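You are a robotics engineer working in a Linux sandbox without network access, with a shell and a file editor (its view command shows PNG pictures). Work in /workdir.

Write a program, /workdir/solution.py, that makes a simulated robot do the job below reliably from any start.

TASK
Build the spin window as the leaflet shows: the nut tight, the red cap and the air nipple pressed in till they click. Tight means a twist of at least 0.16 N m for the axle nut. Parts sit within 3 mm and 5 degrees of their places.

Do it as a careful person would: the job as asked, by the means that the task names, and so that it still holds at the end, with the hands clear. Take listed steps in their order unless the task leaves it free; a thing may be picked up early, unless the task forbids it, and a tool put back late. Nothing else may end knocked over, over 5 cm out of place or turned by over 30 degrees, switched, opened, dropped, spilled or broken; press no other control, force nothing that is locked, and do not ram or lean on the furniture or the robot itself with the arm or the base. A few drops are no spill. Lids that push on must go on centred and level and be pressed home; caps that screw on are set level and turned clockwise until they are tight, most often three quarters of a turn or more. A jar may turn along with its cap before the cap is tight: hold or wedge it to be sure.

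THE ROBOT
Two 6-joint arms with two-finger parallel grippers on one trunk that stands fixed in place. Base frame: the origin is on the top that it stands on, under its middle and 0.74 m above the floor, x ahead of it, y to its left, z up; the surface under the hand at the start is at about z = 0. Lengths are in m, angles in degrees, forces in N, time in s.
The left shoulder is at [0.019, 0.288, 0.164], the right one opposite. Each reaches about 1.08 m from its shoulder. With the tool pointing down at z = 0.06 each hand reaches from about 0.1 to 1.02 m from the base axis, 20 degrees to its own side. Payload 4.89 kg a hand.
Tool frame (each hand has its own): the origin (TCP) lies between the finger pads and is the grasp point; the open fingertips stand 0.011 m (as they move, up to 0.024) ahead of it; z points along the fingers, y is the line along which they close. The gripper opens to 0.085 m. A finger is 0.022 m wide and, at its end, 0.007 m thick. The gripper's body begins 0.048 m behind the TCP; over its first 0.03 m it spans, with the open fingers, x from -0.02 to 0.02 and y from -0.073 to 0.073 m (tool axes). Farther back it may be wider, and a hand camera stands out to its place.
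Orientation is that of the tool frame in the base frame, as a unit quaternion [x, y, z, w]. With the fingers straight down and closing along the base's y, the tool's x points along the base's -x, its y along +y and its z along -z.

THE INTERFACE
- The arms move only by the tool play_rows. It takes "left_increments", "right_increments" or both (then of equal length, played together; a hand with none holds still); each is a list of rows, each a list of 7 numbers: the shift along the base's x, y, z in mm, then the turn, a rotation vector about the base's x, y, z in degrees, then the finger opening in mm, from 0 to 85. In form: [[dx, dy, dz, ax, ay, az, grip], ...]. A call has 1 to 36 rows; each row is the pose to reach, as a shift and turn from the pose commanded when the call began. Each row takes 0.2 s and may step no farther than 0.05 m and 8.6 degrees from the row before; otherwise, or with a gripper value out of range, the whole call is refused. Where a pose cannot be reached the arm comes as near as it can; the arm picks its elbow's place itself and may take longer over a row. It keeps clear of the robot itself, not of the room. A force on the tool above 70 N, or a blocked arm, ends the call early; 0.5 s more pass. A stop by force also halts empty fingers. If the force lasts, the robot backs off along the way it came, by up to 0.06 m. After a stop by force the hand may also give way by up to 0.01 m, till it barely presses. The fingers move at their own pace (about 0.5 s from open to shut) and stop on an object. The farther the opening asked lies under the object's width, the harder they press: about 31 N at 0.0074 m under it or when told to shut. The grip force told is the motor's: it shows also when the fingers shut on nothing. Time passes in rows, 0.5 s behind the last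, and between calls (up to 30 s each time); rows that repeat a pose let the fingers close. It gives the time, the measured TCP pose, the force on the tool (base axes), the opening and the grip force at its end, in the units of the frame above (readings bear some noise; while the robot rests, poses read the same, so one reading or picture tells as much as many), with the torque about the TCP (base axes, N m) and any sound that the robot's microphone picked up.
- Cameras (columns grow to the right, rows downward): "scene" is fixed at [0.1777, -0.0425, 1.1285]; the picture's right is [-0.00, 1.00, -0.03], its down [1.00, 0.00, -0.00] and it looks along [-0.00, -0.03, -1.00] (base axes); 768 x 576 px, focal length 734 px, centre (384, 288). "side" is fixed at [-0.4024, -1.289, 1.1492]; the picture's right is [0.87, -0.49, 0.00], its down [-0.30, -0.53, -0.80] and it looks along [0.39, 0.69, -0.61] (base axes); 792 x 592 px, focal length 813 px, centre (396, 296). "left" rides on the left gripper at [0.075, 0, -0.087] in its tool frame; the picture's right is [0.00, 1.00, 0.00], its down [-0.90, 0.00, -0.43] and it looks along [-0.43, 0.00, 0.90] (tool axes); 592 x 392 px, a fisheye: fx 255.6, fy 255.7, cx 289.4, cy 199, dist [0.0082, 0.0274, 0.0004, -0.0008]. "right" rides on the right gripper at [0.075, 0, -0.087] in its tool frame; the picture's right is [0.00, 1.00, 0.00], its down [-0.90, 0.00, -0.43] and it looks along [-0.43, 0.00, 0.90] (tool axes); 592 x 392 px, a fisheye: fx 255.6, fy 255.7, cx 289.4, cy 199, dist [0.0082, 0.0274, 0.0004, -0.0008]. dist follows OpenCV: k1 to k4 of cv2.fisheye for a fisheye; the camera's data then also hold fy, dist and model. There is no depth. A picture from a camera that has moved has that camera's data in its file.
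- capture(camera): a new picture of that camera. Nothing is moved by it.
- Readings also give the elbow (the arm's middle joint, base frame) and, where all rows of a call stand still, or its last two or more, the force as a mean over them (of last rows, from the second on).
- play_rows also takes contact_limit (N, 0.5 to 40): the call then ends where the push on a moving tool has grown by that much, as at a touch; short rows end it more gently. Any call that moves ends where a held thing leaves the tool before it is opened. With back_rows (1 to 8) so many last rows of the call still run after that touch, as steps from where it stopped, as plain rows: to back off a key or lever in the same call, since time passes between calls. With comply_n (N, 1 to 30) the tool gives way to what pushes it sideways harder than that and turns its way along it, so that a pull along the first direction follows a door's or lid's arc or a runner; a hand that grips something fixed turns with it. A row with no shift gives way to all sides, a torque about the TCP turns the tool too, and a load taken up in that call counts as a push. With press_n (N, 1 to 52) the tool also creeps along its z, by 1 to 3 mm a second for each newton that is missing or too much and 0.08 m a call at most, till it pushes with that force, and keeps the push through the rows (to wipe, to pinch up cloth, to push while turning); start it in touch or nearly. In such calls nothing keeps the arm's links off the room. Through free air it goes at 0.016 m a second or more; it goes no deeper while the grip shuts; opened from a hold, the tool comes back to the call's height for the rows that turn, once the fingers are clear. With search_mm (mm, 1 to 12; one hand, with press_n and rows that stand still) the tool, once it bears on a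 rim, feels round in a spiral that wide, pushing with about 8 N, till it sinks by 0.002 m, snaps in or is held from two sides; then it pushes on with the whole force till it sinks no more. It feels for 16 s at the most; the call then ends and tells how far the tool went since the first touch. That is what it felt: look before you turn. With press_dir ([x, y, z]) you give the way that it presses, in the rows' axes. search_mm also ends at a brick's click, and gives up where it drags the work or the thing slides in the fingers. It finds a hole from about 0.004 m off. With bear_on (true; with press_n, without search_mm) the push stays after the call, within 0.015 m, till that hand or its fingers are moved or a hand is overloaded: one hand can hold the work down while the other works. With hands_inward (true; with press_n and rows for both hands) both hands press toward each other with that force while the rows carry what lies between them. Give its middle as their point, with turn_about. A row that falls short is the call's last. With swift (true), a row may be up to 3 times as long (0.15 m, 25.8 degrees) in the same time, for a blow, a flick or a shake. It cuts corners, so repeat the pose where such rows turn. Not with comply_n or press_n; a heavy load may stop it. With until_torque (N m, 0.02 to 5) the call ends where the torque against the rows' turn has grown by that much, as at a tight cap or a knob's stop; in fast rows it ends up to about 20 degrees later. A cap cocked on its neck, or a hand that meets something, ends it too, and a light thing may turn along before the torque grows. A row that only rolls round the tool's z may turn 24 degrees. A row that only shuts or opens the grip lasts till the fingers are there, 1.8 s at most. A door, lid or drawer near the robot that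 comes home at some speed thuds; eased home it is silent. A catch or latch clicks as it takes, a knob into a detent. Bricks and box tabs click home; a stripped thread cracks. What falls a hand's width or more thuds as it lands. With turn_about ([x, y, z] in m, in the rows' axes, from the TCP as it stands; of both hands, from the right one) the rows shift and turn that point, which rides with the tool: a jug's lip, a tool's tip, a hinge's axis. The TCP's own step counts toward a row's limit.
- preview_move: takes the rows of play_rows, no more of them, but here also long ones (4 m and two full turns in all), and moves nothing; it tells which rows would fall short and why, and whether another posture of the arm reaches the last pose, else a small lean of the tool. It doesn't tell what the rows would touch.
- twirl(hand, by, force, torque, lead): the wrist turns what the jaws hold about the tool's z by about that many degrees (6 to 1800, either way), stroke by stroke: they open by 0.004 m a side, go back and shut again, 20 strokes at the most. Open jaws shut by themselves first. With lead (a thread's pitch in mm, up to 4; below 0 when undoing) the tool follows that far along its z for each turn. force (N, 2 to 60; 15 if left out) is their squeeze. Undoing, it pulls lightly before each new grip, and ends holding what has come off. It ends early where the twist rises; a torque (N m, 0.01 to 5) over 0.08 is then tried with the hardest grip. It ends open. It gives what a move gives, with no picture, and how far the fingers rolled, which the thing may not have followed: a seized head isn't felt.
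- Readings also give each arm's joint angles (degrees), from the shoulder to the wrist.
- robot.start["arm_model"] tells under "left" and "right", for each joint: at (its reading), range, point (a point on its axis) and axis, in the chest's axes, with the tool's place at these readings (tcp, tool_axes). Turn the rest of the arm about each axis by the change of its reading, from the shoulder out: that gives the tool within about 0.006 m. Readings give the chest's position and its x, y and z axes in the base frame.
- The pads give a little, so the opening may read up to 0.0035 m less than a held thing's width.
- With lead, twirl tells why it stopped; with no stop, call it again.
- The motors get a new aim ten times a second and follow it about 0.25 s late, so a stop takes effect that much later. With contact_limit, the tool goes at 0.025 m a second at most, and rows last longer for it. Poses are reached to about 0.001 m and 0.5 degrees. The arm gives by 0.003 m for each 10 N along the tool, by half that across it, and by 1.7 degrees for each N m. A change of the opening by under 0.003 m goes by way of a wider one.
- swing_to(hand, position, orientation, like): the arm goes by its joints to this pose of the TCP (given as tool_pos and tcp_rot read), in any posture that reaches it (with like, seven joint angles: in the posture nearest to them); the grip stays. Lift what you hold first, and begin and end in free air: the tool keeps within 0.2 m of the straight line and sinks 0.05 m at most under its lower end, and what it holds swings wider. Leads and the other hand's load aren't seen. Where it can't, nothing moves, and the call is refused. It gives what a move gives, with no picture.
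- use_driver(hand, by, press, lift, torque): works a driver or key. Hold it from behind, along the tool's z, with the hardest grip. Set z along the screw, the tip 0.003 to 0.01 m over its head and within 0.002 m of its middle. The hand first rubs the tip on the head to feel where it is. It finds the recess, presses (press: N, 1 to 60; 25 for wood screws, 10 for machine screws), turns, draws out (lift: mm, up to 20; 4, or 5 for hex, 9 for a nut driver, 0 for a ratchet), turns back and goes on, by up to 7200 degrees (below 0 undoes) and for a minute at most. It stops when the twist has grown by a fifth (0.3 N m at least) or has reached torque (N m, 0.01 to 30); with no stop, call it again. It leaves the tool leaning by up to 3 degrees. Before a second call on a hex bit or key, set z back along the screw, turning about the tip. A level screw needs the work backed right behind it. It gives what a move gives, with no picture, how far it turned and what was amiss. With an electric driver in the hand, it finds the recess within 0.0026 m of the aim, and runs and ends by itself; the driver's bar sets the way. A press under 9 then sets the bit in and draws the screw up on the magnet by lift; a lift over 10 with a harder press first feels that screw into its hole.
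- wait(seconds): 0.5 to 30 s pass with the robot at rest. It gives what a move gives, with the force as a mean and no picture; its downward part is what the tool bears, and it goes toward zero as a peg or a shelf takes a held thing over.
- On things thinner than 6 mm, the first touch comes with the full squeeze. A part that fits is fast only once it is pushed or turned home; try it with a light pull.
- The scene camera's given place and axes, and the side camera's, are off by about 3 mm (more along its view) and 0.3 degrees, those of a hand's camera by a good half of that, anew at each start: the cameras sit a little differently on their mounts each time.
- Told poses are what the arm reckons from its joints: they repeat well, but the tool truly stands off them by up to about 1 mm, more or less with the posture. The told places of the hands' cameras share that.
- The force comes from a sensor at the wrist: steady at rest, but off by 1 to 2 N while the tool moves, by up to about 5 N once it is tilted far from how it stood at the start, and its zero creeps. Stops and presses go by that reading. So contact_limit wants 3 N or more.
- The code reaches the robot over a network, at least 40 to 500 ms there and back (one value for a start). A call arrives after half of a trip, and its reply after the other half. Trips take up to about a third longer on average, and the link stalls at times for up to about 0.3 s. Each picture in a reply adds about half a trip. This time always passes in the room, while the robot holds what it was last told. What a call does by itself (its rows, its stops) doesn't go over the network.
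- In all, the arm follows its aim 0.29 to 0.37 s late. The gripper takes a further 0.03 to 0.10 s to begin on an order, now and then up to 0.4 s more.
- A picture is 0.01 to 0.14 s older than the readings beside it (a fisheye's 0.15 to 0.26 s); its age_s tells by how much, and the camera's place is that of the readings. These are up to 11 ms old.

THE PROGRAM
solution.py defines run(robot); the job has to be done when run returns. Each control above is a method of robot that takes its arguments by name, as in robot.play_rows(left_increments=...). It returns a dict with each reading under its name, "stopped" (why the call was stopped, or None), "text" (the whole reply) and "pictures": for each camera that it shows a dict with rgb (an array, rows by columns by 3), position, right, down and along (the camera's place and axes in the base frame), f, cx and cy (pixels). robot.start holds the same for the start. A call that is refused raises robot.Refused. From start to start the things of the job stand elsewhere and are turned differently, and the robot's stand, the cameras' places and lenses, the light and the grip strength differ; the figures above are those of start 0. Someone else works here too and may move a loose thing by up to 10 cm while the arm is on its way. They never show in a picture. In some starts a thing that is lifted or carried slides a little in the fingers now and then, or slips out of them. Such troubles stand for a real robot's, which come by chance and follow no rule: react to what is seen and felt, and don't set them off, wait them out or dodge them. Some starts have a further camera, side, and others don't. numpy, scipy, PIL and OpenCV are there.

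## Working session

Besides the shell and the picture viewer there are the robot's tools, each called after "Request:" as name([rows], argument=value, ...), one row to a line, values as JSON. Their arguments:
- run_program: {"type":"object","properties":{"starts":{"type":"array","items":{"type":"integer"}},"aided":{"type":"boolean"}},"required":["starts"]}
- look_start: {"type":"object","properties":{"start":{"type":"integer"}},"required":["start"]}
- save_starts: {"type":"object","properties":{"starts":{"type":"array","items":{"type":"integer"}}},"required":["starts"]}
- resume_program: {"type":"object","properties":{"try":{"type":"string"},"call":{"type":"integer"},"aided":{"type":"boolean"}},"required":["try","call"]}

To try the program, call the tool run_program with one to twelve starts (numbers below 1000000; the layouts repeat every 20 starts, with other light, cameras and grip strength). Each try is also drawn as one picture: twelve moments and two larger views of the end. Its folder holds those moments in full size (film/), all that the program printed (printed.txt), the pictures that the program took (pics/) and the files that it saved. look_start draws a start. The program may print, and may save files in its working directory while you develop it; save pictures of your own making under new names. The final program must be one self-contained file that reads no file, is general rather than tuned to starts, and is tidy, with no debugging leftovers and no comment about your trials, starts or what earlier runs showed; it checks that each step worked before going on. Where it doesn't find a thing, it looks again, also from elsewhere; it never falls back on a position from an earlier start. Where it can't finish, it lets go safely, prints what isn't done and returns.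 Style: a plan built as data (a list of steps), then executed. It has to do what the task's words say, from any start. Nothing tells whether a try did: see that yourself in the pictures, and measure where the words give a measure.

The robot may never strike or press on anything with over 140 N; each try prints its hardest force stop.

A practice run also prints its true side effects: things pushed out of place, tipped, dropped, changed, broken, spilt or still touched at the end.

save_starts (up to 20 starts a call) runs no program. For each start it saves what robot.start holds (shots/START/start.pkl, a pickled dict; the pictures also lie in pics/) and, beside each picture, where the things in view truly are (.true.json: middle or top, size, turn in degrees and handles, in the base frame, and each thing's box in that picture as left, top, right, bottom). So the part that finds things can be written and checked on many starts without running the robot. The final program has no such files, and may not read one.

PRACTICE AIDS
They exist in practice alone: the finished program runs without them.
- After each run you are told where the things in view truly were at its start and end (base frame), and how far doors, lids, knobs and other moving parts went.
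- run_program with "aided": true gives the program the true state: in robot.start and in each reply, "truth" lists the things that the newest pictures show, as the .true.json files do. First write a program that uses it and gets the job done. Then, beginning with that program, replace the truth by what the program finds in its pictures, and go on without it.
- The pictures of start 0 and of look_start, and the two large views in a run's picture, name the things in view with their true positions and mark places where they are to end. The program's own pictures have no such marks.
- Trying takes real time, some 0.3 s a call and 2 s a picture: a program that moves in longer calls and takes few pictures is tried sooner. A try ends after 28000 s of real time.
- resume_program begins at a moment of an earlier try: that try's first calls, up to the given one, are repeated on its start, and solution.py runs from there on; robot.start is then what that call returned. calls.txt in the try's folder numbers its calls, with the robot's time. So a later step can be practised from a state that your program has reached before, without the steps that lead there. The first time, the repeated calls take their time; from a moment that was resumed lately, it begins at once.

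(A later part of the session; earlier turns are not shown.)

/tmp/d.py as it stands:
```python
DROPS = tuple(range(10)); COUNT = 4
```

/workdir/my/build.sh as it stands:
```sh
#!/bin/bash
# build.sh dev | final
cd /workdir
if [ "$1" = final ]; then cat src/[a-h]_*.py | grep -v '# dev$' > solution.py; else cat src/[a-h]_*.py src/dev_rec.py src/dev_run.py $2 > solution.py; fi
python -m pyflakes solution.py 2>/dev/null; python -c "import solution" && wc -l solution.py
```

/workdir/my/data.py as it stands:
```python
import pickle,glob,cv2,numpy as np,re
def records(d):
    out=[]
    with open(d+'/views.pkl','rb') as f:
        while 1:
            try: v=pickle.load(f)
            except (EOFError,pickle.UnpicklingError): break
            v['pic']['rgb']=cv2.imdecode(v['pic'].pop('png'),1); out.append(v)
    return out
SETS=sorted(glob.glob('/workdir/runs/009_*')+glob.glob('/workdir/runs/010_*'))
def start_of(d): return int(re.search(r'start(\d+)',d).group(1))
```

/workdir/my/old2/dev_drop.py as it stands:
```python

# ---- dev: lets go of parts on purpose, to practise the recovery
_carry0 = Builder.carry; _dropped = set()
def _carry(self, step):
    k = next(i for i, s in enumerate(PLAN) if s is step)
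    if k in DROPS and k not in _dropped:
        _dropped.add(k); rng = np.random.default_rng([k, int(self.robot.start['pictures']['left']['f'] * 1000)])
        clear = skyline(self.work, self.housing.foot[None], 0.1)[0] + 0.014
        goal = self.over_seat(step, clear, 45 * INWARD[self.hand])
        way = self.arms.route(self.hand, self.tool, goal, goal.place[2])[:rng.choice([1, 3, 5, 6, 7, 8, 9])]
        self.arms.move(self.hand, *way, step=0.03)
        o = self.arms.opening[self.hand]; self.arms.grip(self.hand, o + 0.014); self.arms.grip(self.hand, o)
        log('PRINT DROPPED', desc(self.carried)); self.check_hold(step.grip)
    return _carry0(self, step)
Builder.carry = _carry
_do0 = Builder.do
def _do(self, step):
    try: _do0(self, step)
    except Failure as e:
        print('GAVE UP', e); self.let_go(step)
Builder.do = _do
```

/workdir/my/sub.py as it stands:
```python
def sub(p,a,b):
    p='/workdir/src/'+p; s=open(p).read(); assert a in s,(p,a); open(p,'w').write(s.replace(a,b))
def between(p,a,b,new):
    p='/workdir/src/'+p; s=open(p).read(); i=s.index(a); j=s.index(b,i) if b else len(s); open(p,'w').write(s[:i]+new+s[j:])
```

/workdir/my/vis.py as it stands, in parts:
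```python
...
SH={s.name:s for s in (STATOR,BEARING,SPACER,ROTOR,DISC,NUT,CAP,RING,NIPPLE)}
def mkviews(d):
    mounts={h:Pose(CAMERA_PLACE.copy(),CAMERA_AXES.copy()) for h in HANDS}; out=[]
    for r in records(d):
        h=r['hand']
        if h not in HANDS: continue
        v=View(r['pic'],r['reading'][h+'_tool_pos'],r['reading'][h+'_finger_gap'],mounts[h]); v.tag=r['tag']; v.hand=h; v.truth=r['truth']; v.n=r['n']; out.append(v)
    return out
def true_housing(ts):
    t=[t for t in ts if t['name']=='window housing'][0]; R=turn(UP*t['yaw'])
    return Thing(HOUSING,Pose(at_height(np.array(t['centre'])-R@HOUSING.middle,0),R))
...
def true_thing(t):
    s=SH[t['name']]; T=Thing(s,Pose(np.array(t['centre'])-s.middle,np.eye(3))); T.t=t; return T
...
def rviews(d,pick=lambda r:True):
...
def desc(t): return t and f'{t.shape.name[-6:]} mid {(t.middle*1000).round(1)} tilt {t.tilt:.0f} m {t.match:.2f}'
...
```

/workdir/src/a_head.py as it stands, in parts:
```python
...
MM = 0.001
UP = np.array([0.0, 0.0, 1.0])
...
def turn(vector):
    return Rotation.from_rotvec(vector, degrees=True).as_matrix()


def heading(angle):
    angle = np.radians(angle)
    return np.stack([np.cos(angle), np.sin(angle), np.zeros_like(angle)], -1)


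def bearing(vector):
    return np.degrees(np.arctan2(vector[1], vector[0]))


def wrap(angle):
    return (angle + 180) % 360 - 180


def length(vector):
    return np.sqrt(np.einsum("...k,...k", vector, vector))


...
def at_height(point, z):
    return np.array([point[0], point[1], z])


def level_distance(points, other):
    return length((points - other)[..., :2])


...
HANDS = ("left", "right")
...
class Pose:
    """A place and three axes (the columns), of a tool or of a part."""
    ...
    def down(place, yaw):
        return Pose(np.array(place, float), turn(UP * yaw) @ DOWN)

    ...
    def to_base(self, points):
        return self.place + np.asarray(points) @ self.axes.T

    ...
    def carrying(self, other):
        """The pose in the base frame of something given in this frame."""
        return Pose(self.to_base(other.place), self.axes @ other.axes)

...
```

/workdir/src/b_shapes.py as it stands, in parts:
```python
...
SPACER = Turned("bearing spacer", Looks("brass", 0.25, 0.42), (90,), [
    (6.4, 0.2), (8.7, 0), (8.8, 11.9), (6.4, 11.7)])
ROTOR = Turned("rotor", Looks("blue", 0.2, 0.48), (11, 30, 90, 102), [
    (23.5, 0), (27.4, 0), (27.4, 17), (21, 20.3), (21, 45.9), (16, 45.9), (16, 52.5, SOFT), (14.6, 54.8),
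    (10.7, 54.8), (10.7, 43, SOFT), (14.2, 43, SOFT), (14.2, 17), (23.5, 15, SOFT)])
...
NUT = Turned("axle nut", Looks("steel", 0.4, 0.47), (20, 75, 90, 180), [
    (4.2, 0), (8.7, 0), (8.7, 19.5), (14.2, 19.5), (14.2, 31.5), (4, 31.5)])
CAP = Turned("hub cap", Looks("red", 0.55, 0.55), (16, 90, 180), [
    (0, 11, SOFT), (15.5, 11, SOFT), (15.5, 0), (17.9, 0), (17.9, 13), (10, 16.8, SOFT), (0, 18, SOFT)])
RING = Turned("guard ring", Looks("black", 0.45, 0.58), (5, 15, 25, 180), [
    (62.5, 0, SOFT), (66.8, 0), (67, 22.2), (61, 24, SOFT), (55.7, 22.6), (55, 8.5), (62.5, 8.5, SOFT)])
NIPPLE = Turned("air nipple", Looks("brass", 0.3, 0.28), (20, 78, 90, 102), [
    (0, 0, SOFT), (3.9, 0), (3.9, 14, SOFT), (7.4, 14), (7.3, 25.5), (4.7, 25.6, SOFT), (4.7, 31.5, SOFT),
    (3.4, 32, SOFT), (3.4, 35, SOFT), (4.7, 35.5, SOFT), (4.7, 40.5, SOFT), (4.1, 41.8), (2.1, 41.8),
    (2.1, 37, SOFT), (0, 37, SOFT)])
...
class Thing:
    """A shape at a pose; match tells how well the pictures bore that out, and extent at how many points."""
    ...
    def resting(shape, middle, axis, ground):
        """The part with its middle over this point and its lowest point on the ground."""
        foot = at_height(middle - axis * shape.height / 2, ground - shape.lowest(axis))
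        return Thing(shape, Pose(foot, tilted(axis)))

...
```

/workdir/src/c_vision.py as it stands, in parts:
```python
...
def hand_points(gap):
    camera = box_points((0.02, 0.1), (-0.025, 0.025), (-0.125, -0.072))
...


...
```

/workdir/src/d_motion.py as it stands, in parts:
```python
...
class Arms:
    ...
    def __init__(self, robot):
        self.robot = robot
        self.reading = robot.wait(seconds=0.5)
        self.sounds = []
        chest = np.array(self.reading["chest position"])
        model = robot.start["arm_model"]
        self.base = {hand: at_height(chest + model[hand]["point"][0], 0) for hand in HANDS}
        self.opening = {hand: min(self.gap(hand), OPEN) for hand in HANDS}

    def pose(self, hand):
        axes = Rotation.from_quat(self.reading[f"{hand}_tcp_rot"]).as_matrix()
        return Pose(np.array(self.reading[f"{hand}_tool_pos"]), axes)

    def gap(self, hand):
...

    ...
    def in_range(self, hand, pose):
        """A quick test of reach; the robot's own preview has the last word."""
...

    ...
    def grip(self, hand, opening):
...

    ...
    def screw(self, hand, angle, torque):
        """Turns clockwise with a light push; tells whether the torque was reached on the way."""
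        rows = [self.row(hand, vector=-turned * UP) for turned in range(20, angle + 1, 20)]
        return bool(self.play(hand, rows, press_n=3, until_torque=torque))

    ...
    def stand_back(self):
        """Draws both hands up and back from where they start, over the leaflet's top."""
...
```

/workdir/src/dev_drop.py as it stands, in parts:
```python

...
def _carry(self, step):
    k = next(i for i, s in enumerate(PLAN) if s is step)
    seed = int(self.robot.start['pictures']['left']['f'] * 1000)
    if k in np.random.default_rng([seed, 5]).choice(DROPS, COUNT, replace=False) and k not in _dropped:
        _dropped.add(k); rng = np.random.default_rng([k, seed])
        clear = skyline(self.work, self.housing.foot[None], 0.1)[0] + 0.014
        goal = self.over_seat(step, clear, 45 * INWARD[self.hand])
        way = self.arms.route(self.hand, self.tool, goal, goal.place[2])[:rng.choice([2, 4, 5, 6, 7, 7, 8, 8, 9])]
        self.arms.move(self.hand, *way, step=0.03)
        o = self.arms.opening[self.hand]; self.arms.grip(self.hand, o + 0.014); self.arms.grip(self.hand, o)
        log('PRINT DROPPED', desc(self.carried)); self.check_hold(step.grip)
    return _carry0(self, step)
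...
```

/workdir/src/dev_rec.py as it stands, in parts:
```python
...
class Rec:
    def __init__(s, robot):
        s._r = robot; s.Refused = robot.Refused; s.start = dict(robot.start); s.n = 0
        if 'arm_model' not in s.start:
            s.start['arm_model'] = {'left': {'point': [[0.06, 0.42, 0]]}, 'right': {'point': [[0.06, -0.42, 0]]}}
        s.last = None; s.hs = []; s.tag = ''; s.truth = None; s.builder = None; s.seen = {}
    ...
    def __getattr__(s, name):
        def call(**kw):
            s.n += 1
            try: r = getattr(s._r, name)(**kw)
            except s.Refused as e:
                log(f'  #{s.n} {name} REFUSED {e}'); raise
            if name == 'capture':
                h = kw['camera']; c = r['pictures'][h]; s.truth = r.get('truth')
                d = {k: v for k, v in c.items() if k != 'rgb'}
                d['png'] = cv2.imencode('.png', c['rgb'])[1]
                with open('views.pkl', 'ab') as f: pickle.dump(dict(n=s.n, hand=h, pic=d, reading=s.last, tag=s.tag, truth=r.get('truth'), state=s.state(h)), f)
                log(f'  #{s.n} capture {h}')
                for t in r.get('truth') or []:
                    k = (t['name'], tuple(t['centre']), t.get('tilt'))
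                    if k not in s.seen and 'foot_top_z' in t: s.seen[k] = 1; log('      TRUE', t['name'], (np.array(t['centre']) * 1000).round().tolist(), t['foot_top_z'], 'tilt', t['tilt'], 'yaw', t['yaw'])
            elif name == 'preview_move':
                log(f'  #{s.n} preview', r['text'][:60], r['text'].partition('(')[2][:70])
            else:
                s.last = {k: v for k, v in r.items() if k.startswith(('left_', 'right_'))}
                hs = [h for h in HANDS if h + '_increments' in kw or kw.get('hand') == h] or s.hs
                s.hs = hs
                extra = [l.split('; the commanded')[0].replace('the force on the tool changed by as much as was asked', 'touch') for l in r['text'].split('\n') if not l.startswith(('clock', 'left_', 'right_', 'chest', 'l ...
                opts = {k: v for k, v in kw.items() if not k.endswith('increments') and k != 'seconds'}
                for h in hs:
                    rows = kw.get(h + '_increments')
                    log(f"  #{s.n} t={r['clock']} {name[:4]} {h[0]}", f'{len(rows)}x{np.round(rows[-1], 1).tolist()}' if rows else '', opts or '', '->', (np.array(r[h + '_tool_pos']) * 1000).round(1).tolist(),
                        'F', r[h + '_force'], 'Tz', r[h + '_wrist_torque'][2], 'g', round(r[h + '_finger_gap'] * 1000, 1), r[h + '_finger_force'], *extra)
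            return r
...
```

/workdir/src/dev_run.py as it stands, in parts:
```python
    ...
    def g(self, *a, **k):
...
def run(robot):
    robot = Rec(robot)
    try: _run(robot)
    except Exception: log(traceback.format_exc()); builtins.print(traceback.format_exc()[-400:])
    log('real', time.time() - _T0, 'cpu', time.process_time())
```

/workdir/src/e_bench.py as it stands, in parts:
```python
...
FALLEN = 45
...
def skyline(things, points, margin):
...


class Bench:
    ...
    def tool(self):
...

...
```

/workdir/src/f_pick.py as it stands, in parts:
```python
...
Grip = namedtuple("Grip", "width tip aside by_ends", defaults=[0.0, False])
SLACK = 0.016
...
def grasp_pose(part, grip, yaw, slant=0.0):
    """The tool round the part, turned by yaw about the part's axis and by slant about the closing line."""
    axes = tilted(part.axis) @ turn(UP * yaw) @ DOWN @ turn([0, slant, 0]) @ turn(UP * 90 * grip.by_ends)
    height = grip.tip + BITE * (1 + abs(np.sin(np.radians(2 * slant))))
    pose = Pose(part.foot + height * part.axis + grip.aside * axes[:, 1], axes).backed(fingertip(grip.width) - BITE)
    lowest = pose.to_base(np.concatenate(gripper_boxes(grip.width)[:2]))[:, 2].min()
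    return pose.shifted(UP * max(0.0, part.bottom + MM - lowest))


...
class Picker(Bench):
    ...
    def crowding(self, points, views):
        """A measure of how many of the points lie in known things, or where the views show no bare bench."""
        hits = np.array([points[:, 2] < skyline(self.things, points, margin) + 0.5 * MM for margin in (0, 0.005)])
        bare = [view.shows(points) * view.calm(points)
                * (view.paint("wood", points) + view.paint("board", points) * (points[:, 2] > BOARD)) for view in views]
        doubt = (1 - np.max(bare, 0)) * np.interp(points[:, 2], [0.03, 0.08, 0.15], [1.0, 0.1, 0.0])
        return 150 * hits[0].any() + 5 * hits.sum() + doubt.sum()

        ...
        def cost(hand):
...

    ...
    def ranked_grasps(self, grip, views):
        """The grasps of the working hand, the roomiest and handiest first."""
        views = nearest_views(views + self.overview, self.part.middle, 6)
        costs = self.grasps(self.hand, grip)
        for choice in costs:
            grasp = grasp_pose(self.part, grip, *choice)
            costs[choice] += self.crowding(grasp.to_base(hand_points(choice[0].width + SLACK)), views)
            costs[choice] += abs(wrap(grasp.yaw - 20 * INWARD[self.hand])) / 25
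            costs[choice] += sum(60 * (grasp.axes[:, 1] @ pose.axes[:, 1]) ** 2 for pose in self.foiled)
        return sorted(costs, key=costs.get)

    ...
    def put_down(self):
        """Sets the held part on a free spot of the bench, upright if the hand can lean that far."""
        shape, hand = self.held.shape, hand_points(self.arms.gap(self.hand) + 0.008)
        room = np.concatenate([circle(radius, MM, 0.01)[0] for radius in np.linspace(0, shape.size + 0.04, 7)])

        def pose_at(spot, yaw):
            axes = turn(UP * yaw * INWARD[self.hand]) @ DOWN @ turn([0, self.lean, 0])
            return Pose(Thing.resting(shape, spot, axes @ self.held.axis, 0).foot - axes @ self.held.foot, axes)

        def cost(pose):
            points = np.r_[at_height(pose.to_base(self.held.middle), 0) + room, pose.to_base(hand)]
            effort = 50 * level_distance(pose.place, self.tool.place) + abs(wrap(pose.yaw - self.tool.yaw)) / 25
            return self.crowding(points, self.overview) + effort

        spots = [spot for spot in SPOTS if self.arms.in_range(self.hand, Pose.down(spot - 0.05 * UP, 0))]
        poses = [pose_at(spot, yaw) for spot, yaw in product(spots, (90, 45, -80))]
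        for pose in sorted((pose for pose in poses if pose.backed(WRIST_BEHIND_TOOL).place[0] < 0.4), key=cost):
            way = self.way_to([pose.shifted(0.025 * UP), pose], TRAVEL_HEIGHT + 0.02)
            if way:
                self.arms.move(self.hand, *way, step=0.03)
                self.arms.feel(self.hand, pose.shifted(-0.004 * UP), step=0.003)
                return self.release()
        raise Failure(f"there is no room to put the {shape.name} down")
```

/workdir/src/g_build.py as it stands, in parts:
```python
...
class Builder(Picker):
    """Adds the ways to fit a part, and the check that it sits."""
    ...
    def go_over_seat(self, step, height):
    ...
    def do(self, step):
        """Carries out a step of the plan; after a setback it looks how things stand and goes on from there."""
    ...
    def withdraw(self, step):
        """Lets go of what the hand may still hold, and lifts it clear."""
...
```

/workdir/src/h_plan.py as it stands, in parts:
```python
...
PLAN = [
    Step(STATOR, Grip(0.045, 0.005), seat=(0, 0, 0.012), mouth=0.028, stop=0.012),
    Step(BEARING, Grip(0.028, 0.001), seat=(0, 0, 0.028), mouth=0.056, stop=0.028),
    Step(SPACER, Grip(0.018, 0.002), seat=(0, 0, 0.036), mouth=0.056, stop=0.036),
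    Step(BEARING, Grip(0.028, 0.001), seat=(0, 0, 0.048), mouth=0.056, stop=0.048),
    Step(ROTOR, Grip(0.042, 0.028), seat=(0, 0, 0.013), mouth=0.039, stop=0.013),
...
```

```bash
cd /workdir/my; sed -i 's/grasp = grasp_pose(self.part, grip, \*choice)/grasp = grasp_pose(self.part, *choice)/' ../src/f_pick.py
cat > smoke.py <<'E'
"""Runs the plan against a kinematic mock with stubbed recognition: catches coding slips, not physics."""
from vis import *
import builtins
RUN=sys.argv[1] if len(sys.argv)>1 else '013_start70'
V=rviews(RUN,lambda r:r['n']<100); O=[v for v in V if v.tag=='survey']; last=V[-1]
class Mock:
    class Refused(Exception): pass
    def __init__(s):
        s.start={'arm_model':{'left':{'point':[[0.06,0.42,0]]},'right':{'point':[[0.06,-0.42,0]]}}}
        s.p={'left':Pose.down((.6,.1,.28),0),'right':Pose.down((.55,-.34,.3),0)}; s.g={h:.085 for h in HANDS}; s.width=0; s.n=0; s.rows=0
    def reply(s,text='',stopped=None):
        r={'text':text,'stopped':stopped,'chest position':[0,0,.164]}
        for h in HANDS: r.update({h+'_tool_pos':s.p[h].place,h+'_tcp_rot':Rotation.from_matrix(s.p[h].axes).as_quat(),h+'_finger_gap':s.g[h],h+'_force':[0,0,0],h+'_wrist_torque':[0,0,.3]})
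        return r
    def wait(s,seconds): return s.reply()
    def preview_move(s,**k): return s.reply()
    def capture(s,camera): return {'pictures':{camera:last.picture}}
    def play_rows(s,**k):
        h=[h for h in HANDS if h+'_increments' in k][0]; R=np.array(k[h+'_increments']); assert 1<=len(R)<=36; s.rows+=len(R)
        for a,b in zip(np.r_[np.zeros((1,7)),R],R):
            f=3 if k.get('swift') else 1
            assert length(a[:3]-b[:3])<=50*f and Rotation.from_matrix(turn(a[3:6])@turn(-b[3:6])).magnitude()<=np.radians(24 if 'until_torque' in k else 8.6*f),(a,b)
        s.p[h]=Pose(s.p[h].place+R[-1,:3]*MM,turn(R[-1,3:6])@s.p[h].axes); s.g[h]=max(R[-1,6]*MM,s.width if R[-1,6] else 0)
        return s.reply('heard snap' if 'press_n' in k else '','torque' if 'until_torque' in k else None)
M=Mock(); B=Builder(M); B.housing=last.housing; B.overview=O; B.arms.stand_back()
B.loose=[true_thing(t) for t in {(t['name'],tuple(t['centre'])):t for v in O for t in v.truth if t['name'] in SH and t['name']!='window housing'}.values()]
B.loose=[Thing(t.shape,t.pose) for t in B.loose]
rng=np.random.default_rng(int(sys.argv[2]) if len(sys.argv)>2 else 0)
T={SPACER:90,ROTOR:102,NUT:rng.choice([75,180]),CAP:180,NIPPLE:90,RING:15}
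B.loose=[Thing.resting(t.shape,t.middle,turn(T[t.shape]*heading(rng.uniform(0,360)))@UP,t.bottom) if t.shape in T else t for t in B.loose]
B.recognise=lambda *a,**k:B.part
B.measure_held=lambda v:None; B.measure_housing=lambda *a:0.0; B.check_seat=lambda step:B.go_over_seat(step,0.11)
_take=B.take
def take(grip,grasp): M.width=grip.width; print('  take',B.hand,desc(B.part)[:-7],'lean %.0f'%length(grasp.lean),'ends'*grip.by_ends); _take(grip,grasp)
B.take=take
_p=print
def print(*a): str(a[0]).endswith('taken anew.') or _p(*a)
for step in PLAN: B.do(step)
B.withdraw(step); print('ok rows',M.rows,'cpu %.0f'%time.process_time())
E
python smoke.py 2>&1 | tail -30
```

```text
  take left stator mid [347. 221.  15.] tilt 0 lean 0 
  take left earing mid [299.  64.  18.] tilt 0 lean 0 
  take left spacer mid [369.   68.   22.9] tilt 90 lean 33 
Trying again, as the bearing spacer has to be stood up and taken anew.
  take left spacer mid [140. 100.   2.] tilt 0 lean 17 
  take left earing mid [296. 127.  18.] tilt 0 lean 0 
  take left rotor mid [214.  198.   24.2] tilt 102 lean 33 
Trying again, as the rotor has to be stood up and taken anew.
  take left rotor mid [140.  100.   23.4] tilt 0 lean 0 
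  take left s disc mid [ 246. -446.   16.] tilt 0 lean 0 
  take right le nut mid [ 438. -312.   24.] tilt 180 lean 33 
Trying again, as the axle nut has to be stood up and taken anew.
  take left le nut mid [ 140.  -100.    10.2] tilt 90 lean 17 
Trying again, as the axle nut has to be stood up and taken anew.
  take left le nut mid [ 140.  -125.    10.2] tilt 90 lean 33 
Trying again, as the axle nut has to be stood up and taken anew.
  take left le nut mid [ 140.  -150.    11.8] tilt 0 lean 0 
  take right ub cap mid [ 148. -247.    9.] tilt 180 lean 33 
Trying again, as the hub cap has to be stood up and taken anew.
  take left ub cap mid [ 140.  -100.    13.9] tilt 90 lean 0 
Trying again, as the hub cap has to be stood up and taken anew.
  take right ub cap mid [ 140.  -100.    13.9] tilt 90 lean 0 
Trying again, as the hub cap has to be stood up and taken anew.
  take right ub cap mid [ 140.  -100.    13.9] tilt 90 lean 33 
Trying again, as the hub cap has to be stood up and taken anew.
  take right ub cap mid [140. -75.   5.] tilt 0 lean 0 
  take right d ring mid [ 395.  -437.    36.9] tilt 15 lean 15 
  take right nipple mid [445.  -19.    7.5] tilt 90 lean 33 
ok rows 2595 cpu 44
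```

```bash
cd /workdir/my; cat > /tmp/e.py <<'E'
import sys; sys.path.insert(0,'/workdir/my')
from sub import *
between('f_pick.py','        def cost(pose):','        spots = ','''        def cost(pose):
            part = Thing(shape, pose.carrying(self.held.pose))
            again = grasp_pose(part, Grip(gap, 0.005), bearing(-part.axis), 57) if part.tilt > FALLEN else pose
            points = np.r_[at_height(part.middle, 0) + room, pose.to_base(hand), again.to_base(hand)]
            effort = 50 * level_distance(pose.place, self.tool.place) + abs(wrap(pose.yaw - self.tool.yaw)) / 25
            return self.crowding(points, self.overview) + effort + 50 * (not self.arms.in_range(self.hand, again))

''')
sub('f_pick.py','''        shape, hand = self.held.shape, hand_points(self.arms.gap(self.hand) + 0.008)
''','''        shape, gap = self.held.shape, self.arms.gap(self.hand)
        hand = hand_points(gap + SLACK)
''')
sub('f_pick.py','''Sets the held part on a free spot of the bench, upright if the hand can lean that far.''','''Sets the held part down where there is room to take it again, upright if the hand can lean that far.''')
E
python /tmp/e.py; (python smoke.py 2>&1 | grep -v "anew" | tail -n +3 | tr -s ' ' | tr '\n' ';') & (python smoke.py 014_start81 1 2>&1 | grep -v anew | tail -n +3 | tr -s ' ' | tr '\n' ';' > /tmp/o2); wait; echo; cat /tmp/o2; cd ..; sed -i 's/traceback.format_exc()\[-400:\]/traceback.format_exc()[-100:]/' src/dev_rec.py; my/build.sh dev "src/dev_drop.py /tmp/d.py"
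```

```text
 take left spacer mid [369. 68. 22.9] tilt 90 lean 33 ; take left spacer mid [140. 100. 2.] tilt 0 lean 17 ; take left earing mid [296. 127. 18.] tilt 0 lean 0 ; take left rotor mid [214. 198. 24.2] tilt 102 lean 33 ; take left rotor mid [140. 100. 23.4] tilt 0 lean 0 ; take left s disc mid [ 246. -446. 16.] tilt 0 lean 0 ; take right le nut mid [ 438. -312. 24.] tilt 180 lean 33 ; take right le nut mid [140. 125. 10.2] tilt 90 lean 33 ; take right le nut mid [140. 125. 11.8] tilt 0 lean 0 ; take right ub cap mid [ 148. -247. 9.] tilt 180 lean 33 ; take right ub cap mid [140. 125. 13.9] tilt 90 lean 33 ; take right ub cap mid [140. 125. 5.] tilt 0 lean 0 ; take right d ring mid [ 395. -437. 36.9] tilt 15 lean 15 ; take right nipple mid [445. -19. 7.5] tilt 90 lean 33 ;ok rows 2067 cpu 41;
 take right spacer mid [305. 25. 22.9] tilt 90 lean 36 ; take right spacer mid [315. -75. 2.] tilt 0 lean 17 ; take right earing mid [235. 88. 18.] tilt 0 lean 0 ; take right rotor mid [281. 203. 29.2] tilt 102 lean 33 ; take right rotor mid [140. 250. 23.4] tilt 0 lean 0 ; take right s disc mid [ 371. -236. 11.] tilt 0 lean 0 ; take right le nut mid [ 404. -438. 21.] tilt 75 lean 17 ; take right le nut mid [ 340. -100. 11.8] tilt 0 lean 0 ; take right ub cap mid [ 151. -269. 9.] tilt 180 lean 33 ; take left ub cap mid [140. 225. 5.] tilt 180 lean 33 ; take left ub cap mid [ 340. -100. 13.9] tilt 90 lean 33 ; take left ub cap mid [ 340. -100. 5.] tilt 0 lean 0 ; take right d ring mid [ 363. -563. 35.9] tilt 15 lean 15 ; take right nipple mid [178. 128. 7.5] tilt 90 lean 30 ends; take right nipple mid [190. 250. 3.4] tilt 90 lean 0 ends; take right nipple mid [190. 250. 3.4] tilt 90 lean 0 ends; take right nipple mid [190. 250. 3.4] tilt 90 lean 0 ends; take right nipple mid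 [190. 250. 3.4] tilt 90 lean 0 ends; take right nipple mid [190. 250. 3.4] tilt 90 lean 0 ends; take right nipple mid [190. 250. 3.4] tilt 90 lean 0 ends; take right nipple mid [190. 250. 3.4] tilt 90 lean 0 ends; take right nipple mid [190. 250. 3.4] tilt 90 lean 0 ends; take right nipple mid [190. 250. 3.4] tilt 90 lean 0 ends; take right nipple mid [190. 250. 3.4] tilt 90 lean 0 ends; take right nipple mid [190. 250. 3.4] tilt 90 lean 0 ends; take right nipple mid [190. 250. 3.4] tilt 90 lean 0 ends; take right nipple mid [190. 250. 3.4] tilt 90 lean 0 ends; take right nipple mid [190. 250. 3.4] tilt 90 lean 0 ends; take right nipple mid [190. 250. 3.4] tilt 90 lean 0 ends;Traceback (most recent call last):; File "/workdir/my/smoke.py", line 38, in <module>; for step in PLAN: B.do(step); ~~~~^^^^^^; File "/workdir/src/g_build.py", line 193, in do; raise Failure(f"the {step.shape.name} could not be fitted");vis.Failure: the air nipple could not be fitted;1636 solution.py
```

```bash
cd /workdir/my; cat > /tmp/e.py <<'E'
import sys; sys.path.insert(0,'/workdir/my')
from sub import *
sub('f_pick.py','''        hits = np.array([points[:, 2] < skyline(self.things, points, margin) + 0.5 * MM for margin in (0, 0.005)])
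''','''        hits = points[:, 2] < skyline(self.things, points, 0) - 1.5 * MM
        close = points[:, 2] < skyline(self.things, points, 0.005)
''')
sub('f_pick.py','150 * hits[0].any() + 5 * hits.sum() + doubt.sum()','150 * hits.any() + 5 * (hits.sum() + close.sum()) + doubt.sum()')
sub('f_pick.py','max(0.0, part.bottom + MM - lowest)','max(0.0, max(part.bottom, 0.0) + MM - lowest)')
E
python /tmp/e.py; cat >> smoke.py <<'E'
E
sed -i 's/^for step in PLAN: B.do(step)/for step in PLAN:\n    if len(sys.argv)>3 and step.shape.name[-3:] not in sys.argv[3]: B.loose.remove(next(t for t in B.loose if t.shape is step.shape)) if 0 else B.loose.pop([t.shape for t in B.loose].index(step.shape)); B.fixtures.append(step.fixture)\n    else: B.do(step)/' smoke.py
sed -i 's/^_p=print/_rg=B.ranked_grasps\ndef rg(grip,views):\n    r=_rg(grip,views); c=B.grasps(B.hand,grip)\n    if len(sys.argv)>3: print([(int(k[0].by_ends),round(k[2]),round(c[k]),round(B.crowding(grasp_pose(B.part,*k).to_base(hand_points(k[0].width+SLACK)),nearest_views(O,B.part.middle,6)))) for k in r[:9]])\n    return r\nB.ranked_grasps=rg\n_p=print/' smoke.py;  python smoke.py 014_start81 1 ple 2>&1 | head -8 | cut -c1-250
```

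```text
[(0, 57, 115, 24), (1, 90, 200, 7), (1, 90, 200, 9), (1, 90, 200, 9), (1, 90, 200, 12), (1, 90, 200, 13), (0, 73, 189, 32), (0, -57, 189, 24), (0, 107, 189, 42)]
  take right nipple mid [178.  128.    7.5] tilt 90 lean 36 
ok rows 230 cpu 2
```

```bash
cd /workdir; my/build.sh dev "src/dev_drop.py /tmp/d.py"
```

```text
1637 solution.py
```

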